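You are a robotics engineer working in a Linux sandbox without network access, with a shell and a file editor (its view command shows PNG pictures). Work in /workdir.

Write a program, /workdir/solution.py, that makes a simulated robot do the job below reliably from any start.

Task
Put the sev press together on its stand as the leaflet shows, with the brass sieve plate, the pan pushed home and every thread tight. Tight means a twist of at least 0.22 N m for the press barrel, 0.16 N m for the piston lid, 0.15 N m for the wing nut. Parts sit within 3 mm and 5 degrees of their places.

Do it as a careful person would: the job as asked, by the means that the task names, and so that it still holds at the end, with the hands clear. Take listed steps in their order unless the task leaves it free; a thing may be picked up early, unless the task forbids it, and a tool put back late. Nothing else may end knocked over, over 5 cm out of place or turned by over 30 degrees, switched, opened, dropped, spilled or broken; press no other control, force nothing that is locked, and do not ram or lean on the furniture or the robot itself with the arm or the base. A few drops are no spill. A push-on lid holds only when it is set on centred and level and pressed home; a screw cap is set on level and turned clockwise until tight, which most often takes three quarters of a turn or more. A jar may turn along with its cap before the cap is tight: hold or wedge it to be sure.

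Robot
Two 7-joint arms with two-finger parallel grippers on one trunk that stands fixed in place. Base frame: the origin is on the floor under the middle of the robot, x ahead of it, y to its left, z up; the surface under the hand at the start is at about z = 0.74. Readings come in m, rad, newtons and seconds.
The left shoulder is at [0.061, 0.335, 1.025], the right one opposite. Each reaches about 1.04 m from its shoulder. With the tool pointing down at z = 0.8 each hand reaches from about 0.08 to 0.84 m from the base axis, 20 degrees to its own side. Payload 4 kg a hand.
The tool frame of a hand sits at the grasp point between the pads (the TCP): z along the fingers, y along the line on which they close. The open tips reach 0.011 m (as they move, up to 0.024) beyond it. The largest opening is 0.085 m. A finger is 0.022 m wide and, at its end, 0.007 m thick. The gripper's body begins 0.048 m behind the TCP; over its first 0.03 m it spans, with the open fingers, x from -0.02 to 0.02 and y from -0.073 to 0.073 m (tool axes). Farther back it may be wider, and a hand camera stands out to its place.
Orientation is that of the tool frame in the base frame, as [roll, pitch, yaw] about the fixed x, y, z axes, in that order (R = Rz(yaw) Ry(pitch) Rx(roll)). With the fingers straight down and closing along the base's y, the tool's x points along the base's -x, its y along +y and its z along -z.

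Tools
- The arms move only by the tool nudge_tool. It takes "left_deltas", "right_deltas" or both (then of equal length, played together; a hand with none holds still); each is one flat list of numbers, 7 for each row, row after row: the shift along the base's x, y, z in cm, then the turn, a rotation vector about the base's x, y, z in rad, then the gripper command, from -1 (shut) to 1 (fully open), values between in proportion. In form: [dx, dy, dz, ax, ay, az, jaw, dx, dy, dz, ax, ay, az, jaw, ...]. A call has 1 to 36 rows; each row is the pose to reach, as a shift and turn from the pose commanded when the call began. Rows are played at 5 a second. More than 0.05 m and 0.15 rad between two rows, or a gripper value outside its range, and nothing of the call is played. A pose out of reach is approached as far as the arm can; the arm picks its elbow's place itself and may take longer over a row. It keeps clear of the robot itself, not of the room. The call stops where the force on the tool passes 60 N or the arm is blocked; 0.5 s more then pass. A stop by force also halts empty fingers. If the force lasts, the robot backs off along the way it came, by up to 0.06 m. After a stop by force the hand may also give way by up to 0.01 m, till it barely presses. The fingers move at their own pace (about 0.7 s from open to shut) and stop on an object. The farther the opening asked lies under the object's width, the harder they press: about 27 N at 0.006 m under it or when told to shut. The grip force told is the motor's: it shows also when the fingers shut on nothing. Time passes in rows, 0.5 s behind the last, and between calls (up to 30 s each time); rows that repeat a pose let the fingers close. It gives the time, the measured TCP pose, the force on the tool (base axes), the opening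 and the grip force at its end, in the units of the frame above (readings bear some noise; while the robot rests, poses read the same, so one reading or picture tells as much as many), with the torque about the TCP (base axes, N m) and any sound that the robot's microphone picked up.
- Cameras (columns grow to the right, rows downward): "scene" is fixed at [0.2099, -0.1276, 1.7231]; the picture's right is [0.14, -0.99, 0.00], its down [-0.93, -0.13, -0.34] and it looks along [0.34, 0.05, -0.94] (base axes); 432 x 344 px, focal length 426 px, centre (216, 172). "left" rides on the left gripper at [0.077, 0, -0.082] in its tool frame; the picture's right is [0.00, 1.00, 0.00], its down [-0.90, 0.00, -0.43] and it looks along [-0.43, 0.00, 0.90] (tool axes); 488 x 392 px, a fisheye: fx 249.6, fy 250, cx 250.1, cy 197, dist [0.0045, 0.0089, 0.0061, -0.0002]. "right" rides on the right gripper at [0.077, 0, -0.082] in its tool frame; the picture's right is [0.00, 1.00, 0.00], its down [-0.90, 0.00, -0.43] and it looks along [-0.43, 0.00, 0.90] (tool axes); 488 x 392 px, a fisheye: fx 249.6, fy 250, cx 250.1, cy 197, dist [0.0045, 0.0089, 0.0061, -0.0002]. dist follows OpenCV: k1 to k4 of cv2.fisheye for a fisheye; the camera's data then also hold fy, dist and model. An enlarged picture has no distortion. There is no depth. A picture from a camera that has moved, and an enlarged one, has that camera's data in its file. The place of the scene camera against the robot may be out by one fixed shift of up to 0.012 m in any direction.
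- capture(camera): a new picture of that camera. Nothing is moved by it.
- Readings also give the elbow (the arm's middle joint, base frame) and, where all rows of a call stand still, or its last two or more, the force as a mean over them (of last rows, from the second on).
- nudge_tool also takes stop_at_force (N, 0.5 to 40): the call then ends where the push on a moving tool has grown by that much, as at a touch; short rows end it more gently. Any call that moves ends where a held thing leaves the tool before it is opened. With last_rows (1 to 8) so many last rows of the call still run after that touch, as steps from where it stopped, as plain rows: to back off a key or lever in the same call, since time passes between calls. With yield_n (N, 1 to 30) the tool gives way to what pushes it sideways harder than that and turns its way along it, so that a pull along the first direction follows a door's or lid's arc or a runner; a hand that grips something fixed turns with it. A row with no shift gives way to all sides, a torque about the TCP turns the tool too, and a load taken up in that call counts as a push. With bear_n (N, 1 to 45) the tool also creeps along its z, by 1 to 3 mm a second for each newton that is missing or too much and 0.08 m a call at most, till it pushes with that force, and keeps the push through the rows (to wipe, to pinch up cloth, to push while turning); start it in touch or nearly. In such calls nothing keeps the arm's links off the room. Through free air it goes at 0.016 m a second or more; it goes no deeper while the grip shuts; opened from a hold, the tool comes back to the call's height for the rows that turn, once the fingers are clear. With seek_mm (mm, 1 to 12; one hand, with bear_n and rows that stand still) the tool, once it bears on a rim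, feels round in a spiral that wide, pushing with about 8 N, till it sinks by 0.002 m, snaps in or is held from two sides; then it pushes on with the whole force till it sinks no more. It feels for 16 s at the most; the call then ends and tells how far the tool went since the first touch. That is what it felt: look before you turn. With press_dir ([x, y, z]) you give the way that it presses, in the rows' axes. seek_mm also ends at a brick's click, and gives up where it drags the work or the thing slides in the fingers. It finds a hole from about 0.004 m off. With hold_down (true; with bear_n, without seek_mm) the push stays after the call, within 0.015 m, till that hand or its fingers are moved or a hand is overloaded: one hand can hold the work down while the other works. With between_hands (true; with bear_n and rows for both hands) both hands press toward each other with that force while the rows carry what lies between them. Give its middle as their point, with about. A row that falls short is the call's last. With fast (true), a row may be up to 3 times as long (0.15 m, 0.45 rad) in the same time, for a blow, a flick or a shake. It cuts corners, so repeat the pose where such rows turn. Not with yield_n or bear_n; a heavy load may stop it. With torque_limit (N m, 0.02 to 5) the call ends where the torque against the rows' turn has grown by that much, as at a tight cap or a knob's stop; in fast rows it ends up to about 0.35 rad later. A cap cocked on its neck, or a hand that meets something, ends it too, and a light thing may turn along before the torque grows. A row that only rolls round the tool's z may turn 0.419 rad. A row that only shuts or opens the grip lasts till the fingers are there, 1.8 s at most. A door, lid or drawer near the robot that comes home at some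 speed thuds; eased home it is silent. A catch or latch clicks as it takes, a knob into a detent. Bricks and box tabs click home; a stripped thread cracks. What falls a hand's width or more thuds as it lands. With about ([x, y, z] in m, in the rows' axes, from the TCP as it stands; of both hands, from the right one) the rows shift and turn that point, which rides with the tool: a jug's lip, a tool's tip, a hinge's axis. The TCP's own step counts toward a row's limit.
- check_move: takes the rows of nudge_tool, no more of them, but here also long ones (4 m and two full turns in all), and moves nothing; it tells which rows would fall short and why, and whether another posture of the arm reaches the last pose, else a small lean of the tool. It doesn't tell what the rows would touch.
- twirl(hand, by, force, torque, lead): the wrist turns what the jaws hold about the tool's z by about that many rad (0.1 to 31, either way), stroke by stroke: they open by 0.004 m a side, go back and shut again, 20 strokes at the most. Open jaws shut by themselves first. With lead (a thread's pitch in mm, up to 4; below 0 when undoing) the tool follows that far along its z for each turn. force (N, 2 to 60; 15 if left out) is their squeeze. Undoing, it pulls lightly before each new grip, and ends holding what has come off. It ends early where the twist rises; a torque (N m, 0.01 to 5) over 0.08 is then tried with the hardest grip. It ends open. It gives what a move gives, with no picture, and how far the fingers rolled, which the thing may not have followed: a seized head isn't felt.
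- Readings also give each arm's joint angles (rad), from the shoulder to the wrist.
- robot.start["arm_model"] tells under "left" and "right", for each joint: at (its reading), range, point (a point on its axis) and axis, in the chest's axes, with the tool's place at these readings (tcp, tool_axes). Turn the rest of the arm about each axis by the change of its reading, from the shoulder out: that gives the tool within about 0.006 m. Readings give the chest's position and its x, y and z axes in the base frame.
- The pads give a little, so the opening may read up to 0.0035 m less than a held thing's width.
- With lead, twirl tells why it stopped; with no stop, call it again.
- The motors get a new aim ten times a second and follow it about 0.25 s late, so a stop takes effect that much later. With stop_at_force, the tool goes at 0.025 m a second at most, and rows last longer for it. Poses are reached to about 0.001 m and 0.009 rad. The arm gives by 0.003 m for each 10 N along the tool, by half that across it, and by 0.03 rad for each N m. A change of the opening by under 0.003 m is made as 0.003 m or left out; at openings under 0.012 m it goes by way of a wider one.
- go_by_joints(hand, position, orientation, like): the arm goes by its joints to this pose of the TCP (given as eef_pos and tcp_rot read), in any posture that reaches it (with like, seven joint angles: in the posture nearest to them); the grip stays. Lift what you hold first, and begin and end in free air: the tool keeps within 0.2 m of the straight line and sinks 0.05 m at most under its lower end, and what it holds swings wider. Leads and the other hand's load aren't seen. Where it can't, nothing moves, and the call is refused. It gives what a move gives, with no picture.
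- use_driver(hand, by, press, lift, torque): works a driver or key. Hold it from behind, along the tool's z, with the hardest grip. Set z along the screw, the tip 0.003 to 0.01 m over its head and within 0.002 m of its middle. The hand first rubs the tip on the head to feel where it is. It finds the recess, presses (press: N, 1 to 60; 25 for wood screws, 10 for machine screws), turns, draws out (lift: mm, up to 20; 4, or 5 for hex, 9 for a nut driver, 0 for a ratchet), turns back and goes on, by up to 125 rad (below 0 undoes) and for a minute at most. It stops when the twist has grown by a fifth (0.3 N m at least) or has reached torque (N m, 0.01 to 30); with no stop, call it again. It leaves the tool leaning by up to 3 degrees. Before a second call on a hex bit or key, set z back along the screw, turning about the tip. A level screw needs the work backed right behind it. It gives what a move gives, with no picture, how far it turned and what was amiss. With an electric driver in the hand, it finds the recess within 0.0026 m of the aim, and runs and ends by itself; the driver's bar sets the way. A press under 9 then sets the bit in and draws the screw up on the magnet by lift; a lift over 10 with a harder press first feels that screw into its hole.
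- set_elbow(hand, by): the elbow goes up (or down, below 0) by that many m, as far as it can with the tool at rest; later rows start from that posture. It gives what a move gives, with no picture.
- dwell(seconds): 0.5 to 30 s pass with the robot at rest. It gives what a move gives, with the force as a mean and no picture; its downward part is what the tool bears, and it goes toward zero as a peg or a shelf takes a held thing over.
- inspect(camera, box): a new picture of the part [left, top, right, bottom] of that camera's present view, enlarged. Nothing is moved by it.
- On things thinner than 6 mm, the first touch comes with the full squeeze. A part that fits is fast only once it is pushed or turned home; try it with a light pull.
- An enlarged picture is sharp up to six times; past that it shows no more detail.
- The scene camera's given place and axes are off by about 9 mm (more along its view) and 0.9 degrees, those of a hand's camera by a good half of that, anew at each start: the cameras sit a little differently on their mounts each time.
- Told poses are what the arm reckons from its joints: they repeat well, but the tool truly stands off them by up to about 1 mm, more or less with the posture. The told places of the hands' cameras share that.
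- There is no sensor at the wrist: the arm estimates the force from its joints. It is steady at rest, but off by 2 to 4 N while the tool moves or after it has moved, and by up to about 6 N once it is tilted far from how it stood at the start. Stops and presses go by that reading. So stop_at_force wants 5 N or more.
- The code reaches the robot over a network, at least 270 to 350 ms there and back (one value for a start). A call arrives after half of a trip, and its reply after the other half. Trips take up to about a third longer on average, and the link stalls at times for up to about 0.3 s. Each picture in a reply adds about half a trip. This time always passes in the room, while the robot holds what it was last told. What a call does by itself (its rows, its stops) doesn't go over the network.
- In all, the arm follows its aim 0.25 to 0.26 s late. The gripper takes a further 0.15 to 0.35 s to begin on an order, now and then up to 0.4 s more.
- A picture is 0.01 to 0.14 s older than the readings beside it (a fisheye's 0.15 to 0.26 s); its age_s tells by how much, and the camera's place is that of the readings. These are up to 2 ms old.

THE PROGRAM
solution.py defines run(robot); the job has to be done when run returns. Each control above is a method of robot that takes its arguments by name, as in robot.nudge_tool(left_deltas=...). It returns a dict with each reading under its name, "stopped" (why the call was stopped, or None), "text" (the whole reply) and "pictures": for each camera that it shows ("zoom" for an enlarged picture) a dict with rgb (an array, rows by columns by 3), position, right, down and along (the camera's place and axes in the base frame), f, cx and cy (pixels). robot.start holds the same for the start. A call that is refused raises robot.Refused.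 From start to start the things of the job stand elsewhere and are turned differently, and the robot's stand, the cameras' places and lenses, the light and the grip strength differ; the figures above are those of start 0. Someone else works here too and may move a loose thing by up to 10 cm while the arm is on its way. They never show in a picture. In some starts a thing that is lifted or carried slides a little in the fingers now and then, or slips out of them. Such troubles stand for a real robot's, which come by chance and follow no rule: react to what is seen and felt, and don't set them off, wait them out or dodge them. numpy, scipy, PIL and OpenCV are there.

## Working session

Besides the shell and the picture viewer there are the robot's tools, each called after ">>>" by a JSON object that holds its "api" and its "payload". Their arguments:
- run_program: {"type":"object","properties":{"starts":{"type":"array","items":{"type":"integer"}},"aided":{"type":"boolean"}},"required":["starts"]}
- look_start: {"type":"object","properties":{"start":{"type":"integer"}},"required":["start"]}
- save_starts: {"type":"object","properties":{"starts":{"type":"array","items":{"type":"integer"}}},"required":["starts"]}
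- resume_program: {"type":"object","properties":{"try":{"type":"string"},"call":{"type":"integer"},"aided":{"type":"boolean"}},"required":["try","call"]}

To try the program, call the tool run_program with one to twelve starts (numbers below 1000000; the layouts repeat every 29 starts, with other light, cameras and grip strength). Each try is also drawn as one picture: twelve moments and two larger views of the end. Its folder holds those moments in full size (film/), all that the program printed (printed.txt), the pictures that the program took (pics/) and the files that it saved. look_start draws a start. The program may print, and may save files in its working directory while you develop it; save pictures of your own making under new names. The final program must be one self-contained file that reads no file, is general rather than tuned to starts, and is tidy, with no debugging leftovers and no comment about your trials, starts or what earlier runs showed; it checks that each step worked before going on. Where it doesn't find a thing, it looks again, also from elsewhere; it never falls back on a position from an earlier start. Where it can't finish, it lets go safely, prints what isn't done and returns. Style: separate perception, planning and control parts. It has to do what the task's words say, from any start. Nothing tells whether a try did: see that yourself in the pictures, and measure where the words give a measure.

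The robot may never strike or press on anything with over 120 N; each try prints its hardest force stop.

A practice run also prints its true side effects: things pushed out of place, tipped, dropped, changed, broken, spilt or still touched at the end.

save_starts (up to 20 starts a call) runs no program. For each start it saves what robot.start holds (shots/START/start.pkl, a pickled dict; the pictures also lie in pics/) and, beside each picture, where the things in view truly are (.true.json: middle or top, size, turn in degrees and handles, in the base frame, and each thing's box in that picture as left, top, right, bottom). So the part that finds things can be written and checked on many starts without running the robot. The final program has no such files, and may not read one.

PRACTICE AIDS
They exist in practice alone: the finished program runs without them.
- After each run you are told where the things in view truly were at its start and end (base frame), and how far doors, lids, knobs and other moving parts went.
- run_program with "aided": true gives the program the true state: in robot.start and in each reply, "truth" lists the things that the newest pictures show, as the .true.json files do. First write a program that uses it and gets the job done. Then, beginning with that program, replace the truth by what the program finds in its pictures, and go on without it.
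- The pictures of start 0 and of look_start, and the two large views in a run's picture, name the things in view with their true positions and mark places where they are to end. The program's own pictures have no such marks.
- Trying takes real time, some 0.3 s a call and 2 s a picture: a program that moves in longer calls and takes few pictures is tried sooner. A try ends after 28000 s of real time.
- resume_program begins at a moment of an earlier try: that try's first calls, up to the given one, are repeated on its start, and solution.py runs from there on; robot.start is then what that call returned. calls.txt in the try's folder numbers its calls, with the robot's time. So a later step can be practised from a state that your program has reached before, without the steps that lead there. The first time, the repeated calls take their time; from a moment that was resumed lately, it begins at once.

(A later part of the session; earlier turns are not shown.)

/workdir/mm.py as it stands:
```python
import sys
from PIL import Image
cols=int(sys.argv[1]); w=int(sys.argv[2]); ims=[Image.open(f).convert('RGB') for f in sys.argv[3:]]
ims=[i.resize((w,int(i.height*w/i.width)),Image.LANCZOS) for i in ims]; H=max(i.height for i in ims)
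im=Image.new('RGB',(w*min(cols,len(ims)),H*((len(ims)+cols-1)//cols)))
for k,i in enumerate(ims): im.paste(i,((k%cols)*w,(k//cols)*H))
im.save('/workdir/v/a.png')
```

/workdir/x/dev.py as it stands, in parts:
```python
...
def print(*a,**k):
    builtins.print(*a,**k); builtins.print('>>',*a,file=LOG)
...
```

```bash
cd /workdir; awk '$2>215 && $2<350' runs/068_start108/calls.txt | awk '{printf "%s:%s:%s ", $1,$2,substr($4,1,4)}'; echo; python - <<'EOF'
import glob
d='runs/068_start108'
calls=[(int(l.split()[0]),float(l.split()[1])) for l in open(d+'/calls.txt') if l.split()[-1] in('inspect','capture')]
pics=sorted((f for f in glob.glob(d+'/pics/*.png') if '/000_' not in f),key=lambda f:int(f.split('/')[-1].split('_')[0]))
sel=[(c,p) for c,p in zip(calls,pics) if 215<c[1]<345]
print([(c[0],p.split('/')[-1]) for c,p in sel])
import os; os.system('python mm.py 5 220 '+' '.join(p for c,p in sel[:15]))
EOF
```

```text
76:215.4:nudg 77:215.7:insp 78:221.7:nudg 79:222.0:insp 80:235.9:nudg 81:236.3:insp 82:241.0:nudg 83:242.4:set_ 84:242.7:insp 85:252.0:nudg 86:252.3:insp 87:258.1:nudg 88:258.4:insp 89:263.9:nudg 90:264.2:insp 91:268.6:nudg 92:268.9:insp 93:276.3:nudg 94:276.6:insp 95:281.6:nudg 96:282.9:set_ 97:283.2:insp 98:286.4:nudg 99:288.1:set_ 100:288.4:capt 101:292.6:nudg 102:292.9:capt 103:297.6:nudg 104:301.4:nudg 105:303.1:set_ 106:303.4:capt 107:306.1:nudg 108:306.4:capt 109:311.4:nudg 110:311.7:insp 111:316.6:nudg 112:321.3:nudg 113:321.6:insp 114:324.1:nudg 115:325.4:nudg 116:325.7:insp 117:330.1:nudg 118:333.1:nudg 119:333.4:insp 120:335.7:nudg 121:340.0:nudg 122:343.9:nudg 123:344.2:insp 124:348.1:nudg 125:348.4:insp 
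[(77, '099_zoom.png'), (79, '101_zoom.png'), (81, '104_zoom.png'), (84, '107_zoom.png'), (86, '110_zoom.png'), (88, '112_zoom.png'), (90, '114_zoom.png'), (92, '117_zoom.png'), (94, '119_zoom.png'), (97, '123_zoom.png'), (100, '126_right.png'), (102, '128_right.png'), (106, '133_left.png'), (108, '135_left.png'), (110, '137_zoom.png'), (113, '141_zoom.png'), (116, '144_zoom.png'), (119, '147_zoom.png'), (123, '152_zoom.png')]
```

View /workdir/v/a.png

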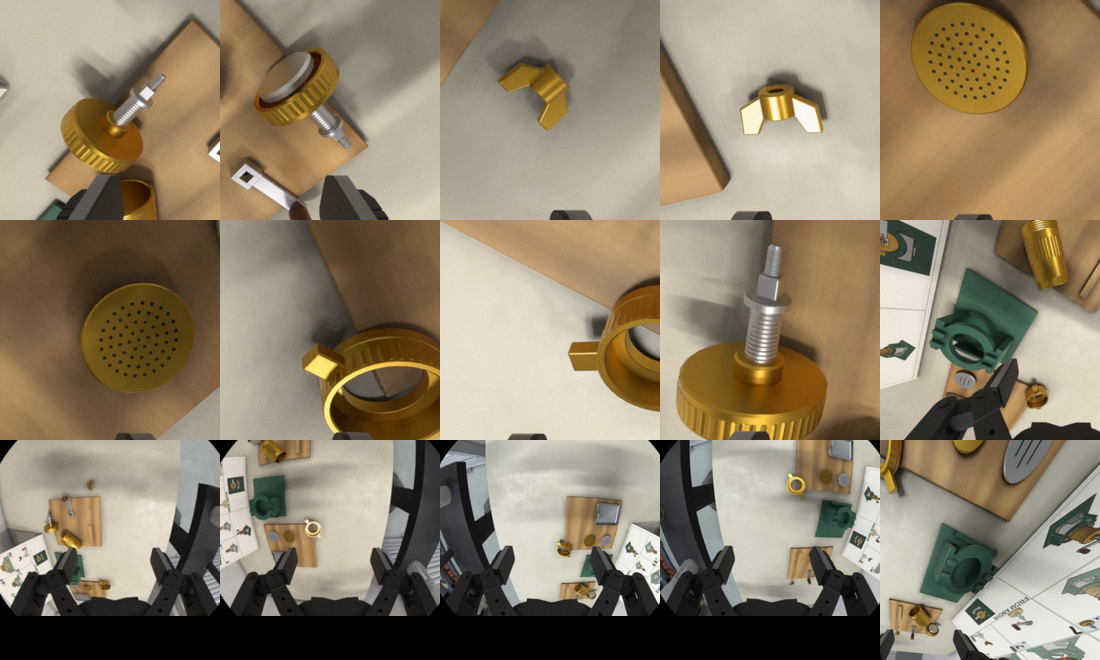

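```bash
cd /workdir && ls && wc -l src/*.py && cat src/c_tasks.py
```

```text
__pycache__
bak_041
bak_044
bak_047
bak_052
bak_068
build.py
cal0.pkl
data
dev.py
e1.py
e2.py
e3.py
e4.py
ed.py
final_053.py
final_068.py
lg.py
lib.py
lint.py
log.txt
lst.py
lst2.py
m1.py
m2.py
m3.py
m4.py
measure.py
mm.py
mont.py
o1.txt
o2.txt
off.py
pics
runs
shots
solution.py
src
st1.py
st2.py
st3.py
st4.py
start0
t1.py
t10.py
t11.py
t12.py
t13.py
t14.py
t15.py
t16.py
t17.py
t18.py
t19.py
t2.py
t20.py
t21.py
t22.py
t23.py
t24.py
t25.py
t3.py
t4.py
t5.py
t6.py
t7.py
t8.py
t9.py
truth.py
v
x
   268 src/a_geometry.py
   177 src/a_things.py
   529 src/b_view.py
   173 src/c_reach.py
   416 src/c_tasks.py
   181 src/d_arm.py
   234 src/e_bench.py
   558 src/f_job.py
  2536 total
SLANTS = (35, 45, 55, 65, 90, 115, 125, 135, 145, 180)
APPROACH = 0.045
ASIDE = -1
LAYOVERS = {"cup": (180,), "barrel": (90,), "lid": (90,), "crank": (90,), "wing nut": (90, 145)}


@dataclass
class Pinch:
    """A family of pinches (mm, degrees): the heading of the closing line, the width along it and a
    point on it; the tool's leans about it; how far the tips may reach past the point; the greatest
    lean with which the part can be fitted; how far the tips are pressed onto the floor, if they
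    have to touch it. A gentle pinch is for an edge so thin that a full squeeze would ride over it."""
    bearing: float
    width: float
    point: tuple
    leans: tuple
    depths: tuple
    fit_lean: float = -1
    cost: float = 0.0
    press: float = 0.0
    gentle: bool = False


PINCHES = {
    "pan": [Pinch(0, 3.4, (51.7, 0, 32), (0, 15, 30), (12, 8, 4), 30)],
    "cup": [Pinch(90, 58.1, (0, 0, 19), (0, 15, 30), (6, 4, 2), 30),
            Pinch(65, 58.1, (0, 0, 19), (0, 15), (6, 4), 15, 0.3),
            Pinch(115, 58.1, (0, 0, 19), (0, 15), (6, 4), 15, 0.3),
            Pinch(90, 58.1, (0, 0, 14), (35, 45), (8, 4), cost=0.3),
            Pinch(90, 58.1, (0, 0, 9), (135, 180), (6, 4), cost=0.3)],
    "sieve plate": [Pinch(0, 49.4, (0, 0, 1.35), (0, 12, 24), (3.5, 2.6), 24),
                    Pinch(0, 49.4, (0, 0, 1.35), (0,), (0.7,), 0, 1.0, press=1.0, gentle=True)],
    "barrel": [Pinch(0, 50.0, (0, 0, 55), (0,), (16, 8), 0),
               Pinch(0, 50.0, (0, 0, 40), SLANTS, (12, 6)),
               Pinch(0, 50.0, (0, 0, 58), SLANTS[:5], (10,), cost=0.4),
               Pinch(0, 50.0, (0, 0, 20), SLANTS[2:], (10,), cost=0.4)],
    "lid": [Pinch(0, 59.4, (0, 0, 17), (0,), (3,), 0),
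            Pinch(0, 59.4, (0, 0, 13.6), SLANTS, (10, 7, 4))],
    "crank": [Pinch(90, 19.6, (0, 0, 5.5), (0, 15, 30), (3.5, 1.5, -0.5), 30),
              Pinch(0, 17.4, (62, 0, 23), (0, *SLANTS), (7, 4), cost=0.3),
              Pinch(90, 17.4, (62, 0, 23), (0, 20), (10,), cost=0.5)],
    "wing nut": [Pinch(0, 35.6, (0, 0, 13), (0, 15), (9, 5), 15),
                 Pinch(0, 35.6, (0, 0, 14), (45, 135, 150, 180), (5,), cost=0.5),
                 Pinch(0, 35.4, (0, 0, 15), (120,), (3.5,), press=0.6),
                 *[Pinch(roll, 35.4, (0, 0, 15), (80, 90), (6,), press=0.6) for roll in (0, 9, -9, 17, -17)]],
}


@dataclass(eq=False)
class Grasp:
    """A pinch: the tool's pose in the thing's frame and the width between the pads. A rough one
    serves only to put the thing aside, as the thing may turn in the fingers."""
    tool: np.ndarray
    width: float
    cost: float
    fits: bool = False
    press: float = 0.0
    gentle: bool = False
    rough: bool = False

    def at(self, poses):
        """The tool's poses on the thing; a little high where the floor is to be found by touch."""
        return shift(z=0.8 * MM * (self.press > 0)) @ poses @ self.tool


def contact_length(shape, tool, width):
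    """The length over which the shorter of the two pads touches the shape, were it a little off."""
    x, y, z = apply(inverse(tool), shape.points).T
    under = (np.abs(x) < 0.010) & (np.abs(tip_reach(width) - 0.0195 - z) < 0.018)
    touches = [under & (side * y > width / 2 - 0.8 * MM) for side in (1, -1)]
    return min(np.hypot(np.ptp(x[touch]), np.ptp(z[touch])) if touch.any() else 0.0 for touch in touches)


def fingers_clear(shape, tool, width):
    return gap_between((finger_shape(width + 0.004), tool), (shape, np.eye(4)), MM) > 0.6 * MM


@functools.lru_cache(maxsize=None)
def grasps_of(thing):
    grasps = []
    for pinch in PINCHES[thing.name]:
        bearing, width = np.radians(pinch.bearing), pinch.width * MM
        for lean, depth in itertools.product({side * lean for lean in pinch.leans for side in (1, -1)}, pinch.depths):
            tool = (shift(*np.array(pinch.point) * MM) @ turn(level(bearing) * np.radians(lean))
                    @ turn(Z * (bearing + np.pi / 2)) @ DOWN @ shift(z=depth * MM - tip_reach(width)))
            length = 5 * MM if pinch.press else contact_length(thing.shape, tool, width)
            if length > 1.2 * MM and fingers_clear(thing.shape, tool, width):
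                fits = abs(lean) <= pinch.fit_lean
                cost = pinch.cost + 2 * MM / length + 0.025 * (max(pinch.depths) - depth) + 0.01 * abs(lean) * fits
                for side in (tool, tool @ turn(Z * np.pi)):
                    blocks_view = fits and apply(inverse(side), thing.shape.centre)[0] > 0.015 and thing.name == "crank"
                    grasps.append(Grasp(side, width, cost + 0.6 * blocks_view, fits, pinch.press * MM, pinch.gentle))
    return grasps


def rough_grasps(thing):
    """Pinches from above for a thing as it lies, the better the more squarely the pads meet it."""
    points = apply(thing.pose, thing.shape.points) - thing.centre
    grasps = []
    for bearing, lean in itertools.product(np.arange(18) * np.pi / 18, (0, 0.3, -0.3)):
        axes = turn(Z * bearing) @ DOWN @ turn(Y * lean)
        x, y, z = (points @ axes[:3, :3]).T
        found = []
        for offset, tip in itertools.product(np.arange(x.min(), x.max(), 0.003),
                                             np.arange(z.max() - MM, z.min() + 0.004, -0.002)):
            firm = (np.abs(x - offset) < 0.0095) & (z < tip - 0.002) & (z > tip - 0.035)
            near = (np.abs(x - offset) < 0.0125) & (z < tip + MM)
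            if firm.sum() < 8 or np.ptp(y[near]) > WIDEST - 0.012:
                continue
            pads = [np.column_stack([x, z])[firm & (side * y > (side * y[firm]).max() - 0.7 * MM)] for side in (1, -1)]
            skew = np.linalg.norm(pads[0][:, None] - pads[1], axis=-1).min() / max(np.ptp(y[firm]), MM)
            margin = tip - max(pad[:, 1].min() for pad in pads)
            slope = np.ptp(y[near]) - np.ptp(y[firm])
            cost = 3 * skew + 150 * slope + 25 * abs(offset) + 0.003 / min(margin, 0.01)
            if cost < 3:
                found.append((cost, offset, tip, (y[near].max() + y[near].min()) / 2, np.ptp(y[near])))
        for cost, offset, tip, middle, width in sorted(found)[:6]:
            tool = inverse(thing.pose) @ shift(*thing.centre) @ axes @ shift(offset, middle, tip - tip_reach(width))
            if fingers_clear(thing.shape, tool, width):
                grasps += [Grasp(tool @ turn(Z * flip), width, 0.5 + cost, rough=True) for flip in (0, np.pi)]
    return grasps


@dataclass
class Move:
    """Which arm takes a thing, how, and the poses along which the thing is then set down."""
    arm: object
    grasp: Grasp
    source: np.ndarray
    opening: float
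    way: np.ndarray
    cost: float


def lowest_point(tools, opening):
    return (tools[..., 2, :3] @ hand_shape(opening).corners.T).min(axis=-1) + tools[..., 2, 3]


def posture_cost(kinematics, tools, width, back=APPROACH, least_slack=0.002):
    """What it costs to have the tool at each pose and to back off from it: infinite out of reach
    or in the table."""
    slack = np.minimum(kinematics.slack(tools), kinematics.slack(tools @ shift(z=-back)) + 0.003)
    cost = (12 * np.maximum(0.03 - slack, 0) + 0.04 * np.abs(kinematics.roll(tools))
            + 0.6 * (1 + tools[..., 2, 2]) ** 2 + 0.5 * np.abs(tools[..., 2, 1]))
    return np.where((slack > least_slack) & (lowest_point(tools, width) > TABLE + 0.4 * MM), cost, np.inf)


def stroke_cost(kinematics, strokes, width, least_slack=0.002):
    """The same for rows of poses, which count as infinite where the wrist would have to unwind."""
    smooth = np.abs(np.diff(kinematics.roll(strokes), axis=1)).max(axis=1) < 2
    return np.where(smooth, posture_cost(kinematics, strokes, width, 0.0, least_slack).max(axis=1), np.inf)


@dataclass
class Surroundings:
    """What a hand has to mind: floors, which the fingers may come very near, other obstacles, the
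    table's front edge, and the tool poses at which a pinch has missed."""
    arms: list
    floors: list
    obstacles: list
    edge: float
    misses: list

    @property
    def best_spot(self):
        return np.array([max(self.edge + 0.18, 0.4), 0.0])

    def mistrust(self, tools):
        """What it costs that pinches like these have missed before: infinite after two misses."""
        offsets = (inverse(miss) @ tools for miss in self.misses)
        count = sum((np.linalg.norm(offset[:, :3, 3], axis=1) < 0.006) & (np.abs(offset[:, 1, 1]) > 0.85)
                    & (offset[:, 2, 2] > 0.99) for offset in offsets)
        return np.where(count > 1, np.inf, 2.0 * count)

    def crowding(self, arm, tools, opening):
        """What it costs to have the hand at these poses: infinite where it is too near to things."""
        hands = [(hand_shape(opening), tool) for tool in tools]
        forearms = [arm.kinematics.forearm(tools[k]) for k in {0, len(tools) - 1}]
        parked = [(hand_shape(WIDEST), other.rest) for other in self.arms if other is not arm]
        gap = 3 * clearance(hands, self.floors, 0.003)
        gap = clearance(hands, self.obstacles + parked, gap, floor=0)
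        gap = clearance(forearms, self.floors + self.obstacles + parked, gap + 0.006) - 0.006
        return 1.5 * (1 - gap / 0.009) ** 2 if gap > 1.2 * MM else np.inf

    def best_stroke(self, strokes, opening, prices=0.0):
        """The arm and the row of tool poses that suit best, or None."""
        strokes = np.array(strokes)
        options = [(cost, arm, stroke) for arm in self.arms
                   for cost, stroke in zip(stroke_cost(arm.kinematics, strokes, opening, -0.003) + prices, strokes)]
        least, best = np.inf, None
        for cost, arm, stroke in sorted(options, key=lambda option: option[0]):
            if cost < least:
                cost += self.crowding(arm, stroke, opening)
                if cost < least:
                    least, best = cost, (arm, stroke)
        return best

    def free_spots(self, radius, headroom):
        """Spots with so much room round them, and higher up with so much for a hand."""
        disc = Shape([tube(radius / MM, (1, 90), PAPER), tube(max(radius, headroom) / MM, (90, 260), PAPER)], 8.0)
        spots = [shift(*(self.best_spot + (x, 0.08 * k)), TABLE) for x in (-0.05, 0, 0.05) for k in range(-5, 6)]
        return [spot for spot in spots if clearance([(disc, spot)], self.floors + self.obstacles, floor=0) > 0]


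def rested(thing, pose):
    """The pose into which a thing rocks when it is let go on the table."""
    if angle_between(pose[:3, 2], Z) < thing.rock + 0.1:
        pose = turn(swing(pose[:3, 2], Z), apply(pose, thing.shape.centre)) @ pose
    pose = laid_flat(thing, pose)
    return shift(z=TABLE - thing.shape.lowest(pose)) @ pose


class Planner:
    """Finds how to bring one thing to its seat, setting it down on the way where it must.

    Each of the ways is a row of poses that ends at the seat. stops counts the set-downs of a plan;
    with ASIDE the thing is merely put on a free spot as it lies.
    """

    def __init__(self, thing, room, ways=()):
        self.thing, self.room, self.ways = thing, room, np.array(ways)
        self.known = {}

    def next_move(self):
        """The first move of the shortest plan, and how often that plan sets the thing down."""
        for stops in range(4 if self.seat_in_reach() else 0):
            move = self.move(self.thing.pose, stops)
            if move:
                return move, stops
        return None, None

    def seat_in_reach(self):
        return len(self.ways) and any(self.recall(self.delivery, arm, grasp, 0)[1] is not None
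                                      for arm in self.room.arms for grasp in grasps_of(self.thing) if grasp.fits)

    def recall(self, method, *arguments):
        key = (method.__name__, *(a.tobytes() if isinstance(a, np.ndarray) else a for a in arguments))
            self.known[key] = method(*arguments)

    def stagings(self, stops, bearing):
        """Ways down onto free spots of the table: upright at the last stop, also lying before. A thing
        that rights itself may be let go tipped about the pinch, which runs along the bearing. A thing
        that is put aside stays as it lies, unless a small turn rights it."""
        thing = self.thing
        tilts = {0.0, thing.rock, *np.radians(LAYOVERS.get(thing.name, ()) * (stops > 1))}
        rests = [turn(X * tilt) @ turn(-Z * bearing) for tilt in sorted(tilts | {-tilt for tilt in tilts}, key=abs)]
        if stops == ASIDE:
            righting = swing(thing.pose[:3, 2], Z)
            excess = np.linalg.norm(righting) - thing.rock
            rests = [turn(unit(righting) * excess * (0 < excess < 0.6)) @ pose_of(thing.pose[:3, :3])]
        rests = [rest @ shift(*-thing.shape.centre) for rest in rests]
        spots = self.room.free_spots(thing.shape.radius + 0.03, 0.095 * (stops == ASIDE))
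        poses = [spot @ turn(Z * k * np.pi / 6) @ shift(z=-thing.shape.lowest(rest)) @ rest
                 for rest in rests for spot in spots for k in range(12)]
        return np.array([[shift(z=0.025) @ pose, pose] for pose in poses]).reshape(-1, 2, 4, 4)

    def access(self, arm, grasp, pose, outward=(0.0, 0.015, 0.03, APPROACH)):
        """The cost and the opening with which the hand can come at, or leave, the thing."""
        tool = grasp.at(pose)
        best, closed = (np.inf, None), self.room.crowding(arm, [tool], grasp.width)
        for extra, penalty in ((0.022, 0.0), (0.013, 0.15), (0.008, 0.5)):
            if closed + penalty < best[0]:
                opening = min(grasp.width + extra, WIDEST)
                cost = self.room.crowding(arm, [tool @ shift(z=-back) for back in outward], opening)
                best = min(best, (max(cost, closed) + penalty, opening), key=lambda entry: entry[0])
        return best

    def way_costs(self, arm, grasp, stops):
        """The ways for this grasp and what each costs. Where the hand would meet the table first, a
        thing that rocks is let go a little higher."""
        bearing = round(wrap(heading(grasp.tool[:, 1]), np.pi), 2) if self.thing.rock and stops > 0 else 0
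        ways = self.recall(self.stagings, stops, bearing).copy() if stops else self.ways
        prices = 0.0
        if stops:
            ends = ways[:, -1]
            most = 0.005 * (stops > 1 and self.thing.rock > 0)
            drops = np.clip(TABLE + MM - lowest_point(ends @ grasp.tool, grasp.width), 0, most)
            ends[:, 2, 3] += drops
            remote = np.linalg.norm(ends[:, :2, 3] - self.room.best_spot, axis=1)
            prices = 0.5 * (remote + np.abs(ends[:, 2, 1] * ends[:, 2, 2])) + 50 * drops
        tools = ways @ grasp.tool
        tools = np.concatenate([tools, tools[:, -1:] @ shift(z=-min(APPROACH, self.thing.shape.radius))], axis=1)
        return ways, stroke_cost(arm.kinematics, tools, grasp.width) + prices

    def delivery(self, arm, grasp, stops):
        """The cost and the way of setting the thing down from this grasp so that the plan can go on."""
        ways, costs = self.recall(self.way_costs, arm, grasp, stops)
        best = (np.inf, None)
        for k in np.argsort(costs)[:40]:
            if costs[k] >= best[0] - 0.25:
                break
            cost = costs[k] + max(self.room.crowding(arm, ways[k] @ grasp.tool, grasp.width),
                                  self.access(arm, grasp, ways[k][-1], (0.0, APPROACH))[0])
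            if cost < best[0] and stops > 0:
                onward = self.recall(self.move, rested(self.thing, ways[k][-1]), stops - 1)
                cost = cost + 0.1 * onward.cost if onward else np.inf
            best = min(best, (cost, ways[k]), key=lambda entry: entry[0])
        return best

    def move(self, pose, stops):
        """The cheapest move from this pose in a plan with so many stops, or None."""
        sources = pose[None] if stops == ASIDE else self.thing.twins(pose)
        grasps = rough_grasps(self.thing) if stops == ASIDE else grasps_of(self.thing)
        options = []
        for arm, grasp in itertools.product(self.room.arms, grasps):
            if stops or grasp.fits:
                tools = grasp.at(sources)
                costs = posture_cost(arm.kinematics, tools, grasp.width) + grasp.cost + self.room.mistrust(tools)
                if grasp.press:
                    costs[(np.abs(tools[:, 2, 1]) > 0.08) | (tools[:, 2, 2] > -0.95)] = np.inf
                if np.isfinite(costs).any():
                    onward = self.recall(self.way_costs, arm, grasp, stops)[1].min(initial=np.inf)
                    options += [(cost + onward, cost, arm, grasp, source) for cost, source in zip(costs, sources)]
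        best = None
        for bound, cost, arm, grasp, source in sorted(options, key=lambda option: option[0]):
            limit = best.cost - 0.15 if best else np.inf
            if bound >= limit:
                break
            access, opening = self.recall(self.access, arm, grasp, source)
            if bound + access < limit:
                onward, way = self.recall(self.delivery, arm, grasp, stops)
                if cost + access + onward < limit:
                    best = Move(arm, grasp, source, opening, way, cost + access + onward)
        return best


@dataclass
class Seat:
    """Where a part goes, in mm over its base's origin: at the end, when it is merely set on, and
    when it is lined up above; with the turns (degrees) in which it may go on."""
    base: str
    final: float
    stop: float
    hover: float
    turns: tuple = tuple(range(0, 360, 15))


SEATS = {"cup": Seat("stand", 56.3, 56.3, 86, (90, 270)),
         "sieve plate": Seat("cup", 8, 31, 40),
         "barrel": Seat("cup", 10.5, 17, 36),
         "lid": Seat("barrel", 57.3, 63.3, 87.5),
         "crank": Seat("lid", 58, 58, 93, (0, 90, 180, 270)),
         "wing nut": Seat("lid", 69, 75, 87)}
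PAN_HOME = shift(0.008, 0, 0.0075)
HIGHEST_WORK = 0.245


def ways_down(seat, base):
    return [[base @ shift(z=height * MM) @ turn(Z * np.radians(angle)) for height in (seat.hover, seat.stop)]
            for angle in seat.turns]


def along_lugs(ways, stand):
    """Of the crank's ways, those that leave it near the line of the cup's lugs, where its weight
    does least to tip the press."""
    return [way for way in ways if abs(way[-1][:3, 0] @ stand[:3, 1]) > 0.68]


def pan_ways(pan, stand, others):
    """Clear ways in under the ring, from level to nose first, that end a little short of home."""
    ways = []
    for pitch in np.radians((0, 18, 35)):
        outside = 50 + 18 * np.sin(pitch)
        noses = ((outside, 82, 1), (outside, 13, 1), (25, 12.5, 0.9), (0, 10.5, 0.62), (-25, 9.5, 0.28), (-32, 9, 0))
        way = [stand @ shift(x * MM, 0, z * MM) @ turn(-Y * pitch * share) @ shift(0.05) for x, z, share in noses]
        if clearance([(pan, pose) for pose in way], others) > 0.002:
            ways.append(way)
    return ways


def pushes(home):
    """Strokes in which the side of the shut fingers pushes the pan home by its tab."""
    strokes = []
    for lean, tilt, flip in itertools.product((0, 0.17, 0.35), (0, 0.3, -0.3), (0, np.pi)):
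        below = 0.016 if lean or tilt else 0.032
        tool = (shift(0.0534, 0, 0.042) @ turn(-Y * lean) @ turn(X * tilt, (0, 0, -0.008))
                @ shift(0.011, 0, tip_reach(0) - below) @ turn(Z * flip) @ DOWN)
        strokes.append([home @ shift(x, 0, z) @ tool for x, z in ((0.02, 0.04), (0.02, 0), (0, 0))])
    return strokes


def plunges(place, height, opening, back, leans=(0,)):
    """Strokes that bring the fingertips down the axis of a place to a height, in any turn."""
    tools = [place @ shift(z=height) @ turn(Z * angle) @ DOWN @ turn(Y * lean) @ shift(z=-tip_reach(opening))
             for angle in np.arange(12) * np.pi / 6 for lean in leans]
    return [[tool @ shift(z=-back), tool] for tool in tools]


def stand_shift(stand, arms, others, enough):
    """A short clear slide of the stand that brings its top well into reach; zero if there is
    enough slack already."""
    def slack(step):
        tool = shift(*(stand.pose[:3, 3] + step + HIGHEST_WORK * Z)) @ DOWN
        return min(0.012, max(arm.kinematics.slack(tool, any_roll=True) for arm in arms))

    stay = np.zeros(3)
    steps = [length * level(np.pi + angle) for length in (0.02, 0.03, 0.04, 0.049)
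             for angle in (0, 0.15, -0.15, 0.3, -0.3, 0.45, -0.45, 0.7, -0.7, 1.0, -1.0)]
    room = min(0.005, clearance([stand.body], others, floor=0) - MM)
    steps = [step for step in steps if slack(stay) < min(enough, slack(step))
             and clearance([(stand.shape, shift(*step) @ stand.pose)], others, floor=0) > room]
    return max(steps, key=slack, default=stay)


def drags(stand, step):
    """Strokes that take the stand by its ring and slide it, and prices for how they would twist it."""
    strokes, prices = [], []
    for angle, flip in itertools.product(np.radians((0, 25, -25, 180, 155, -155)), (1, -1)):
        tool = stand @ shift(*(0.0362 * level(angle) + 0.076 * Z)) @ turn(Z * (angle + flip * np.pi / 2)) @ DOWN
        strokes.append([shift(z=0.04) @ tool, tool, shift(*step) @ tool])
        prices.append(20 * abs(np.cross(tool[:3, 3] - apply(stand, 0.02 * X), unit(step))[2]))
    return strokes, np.array(prices)
```

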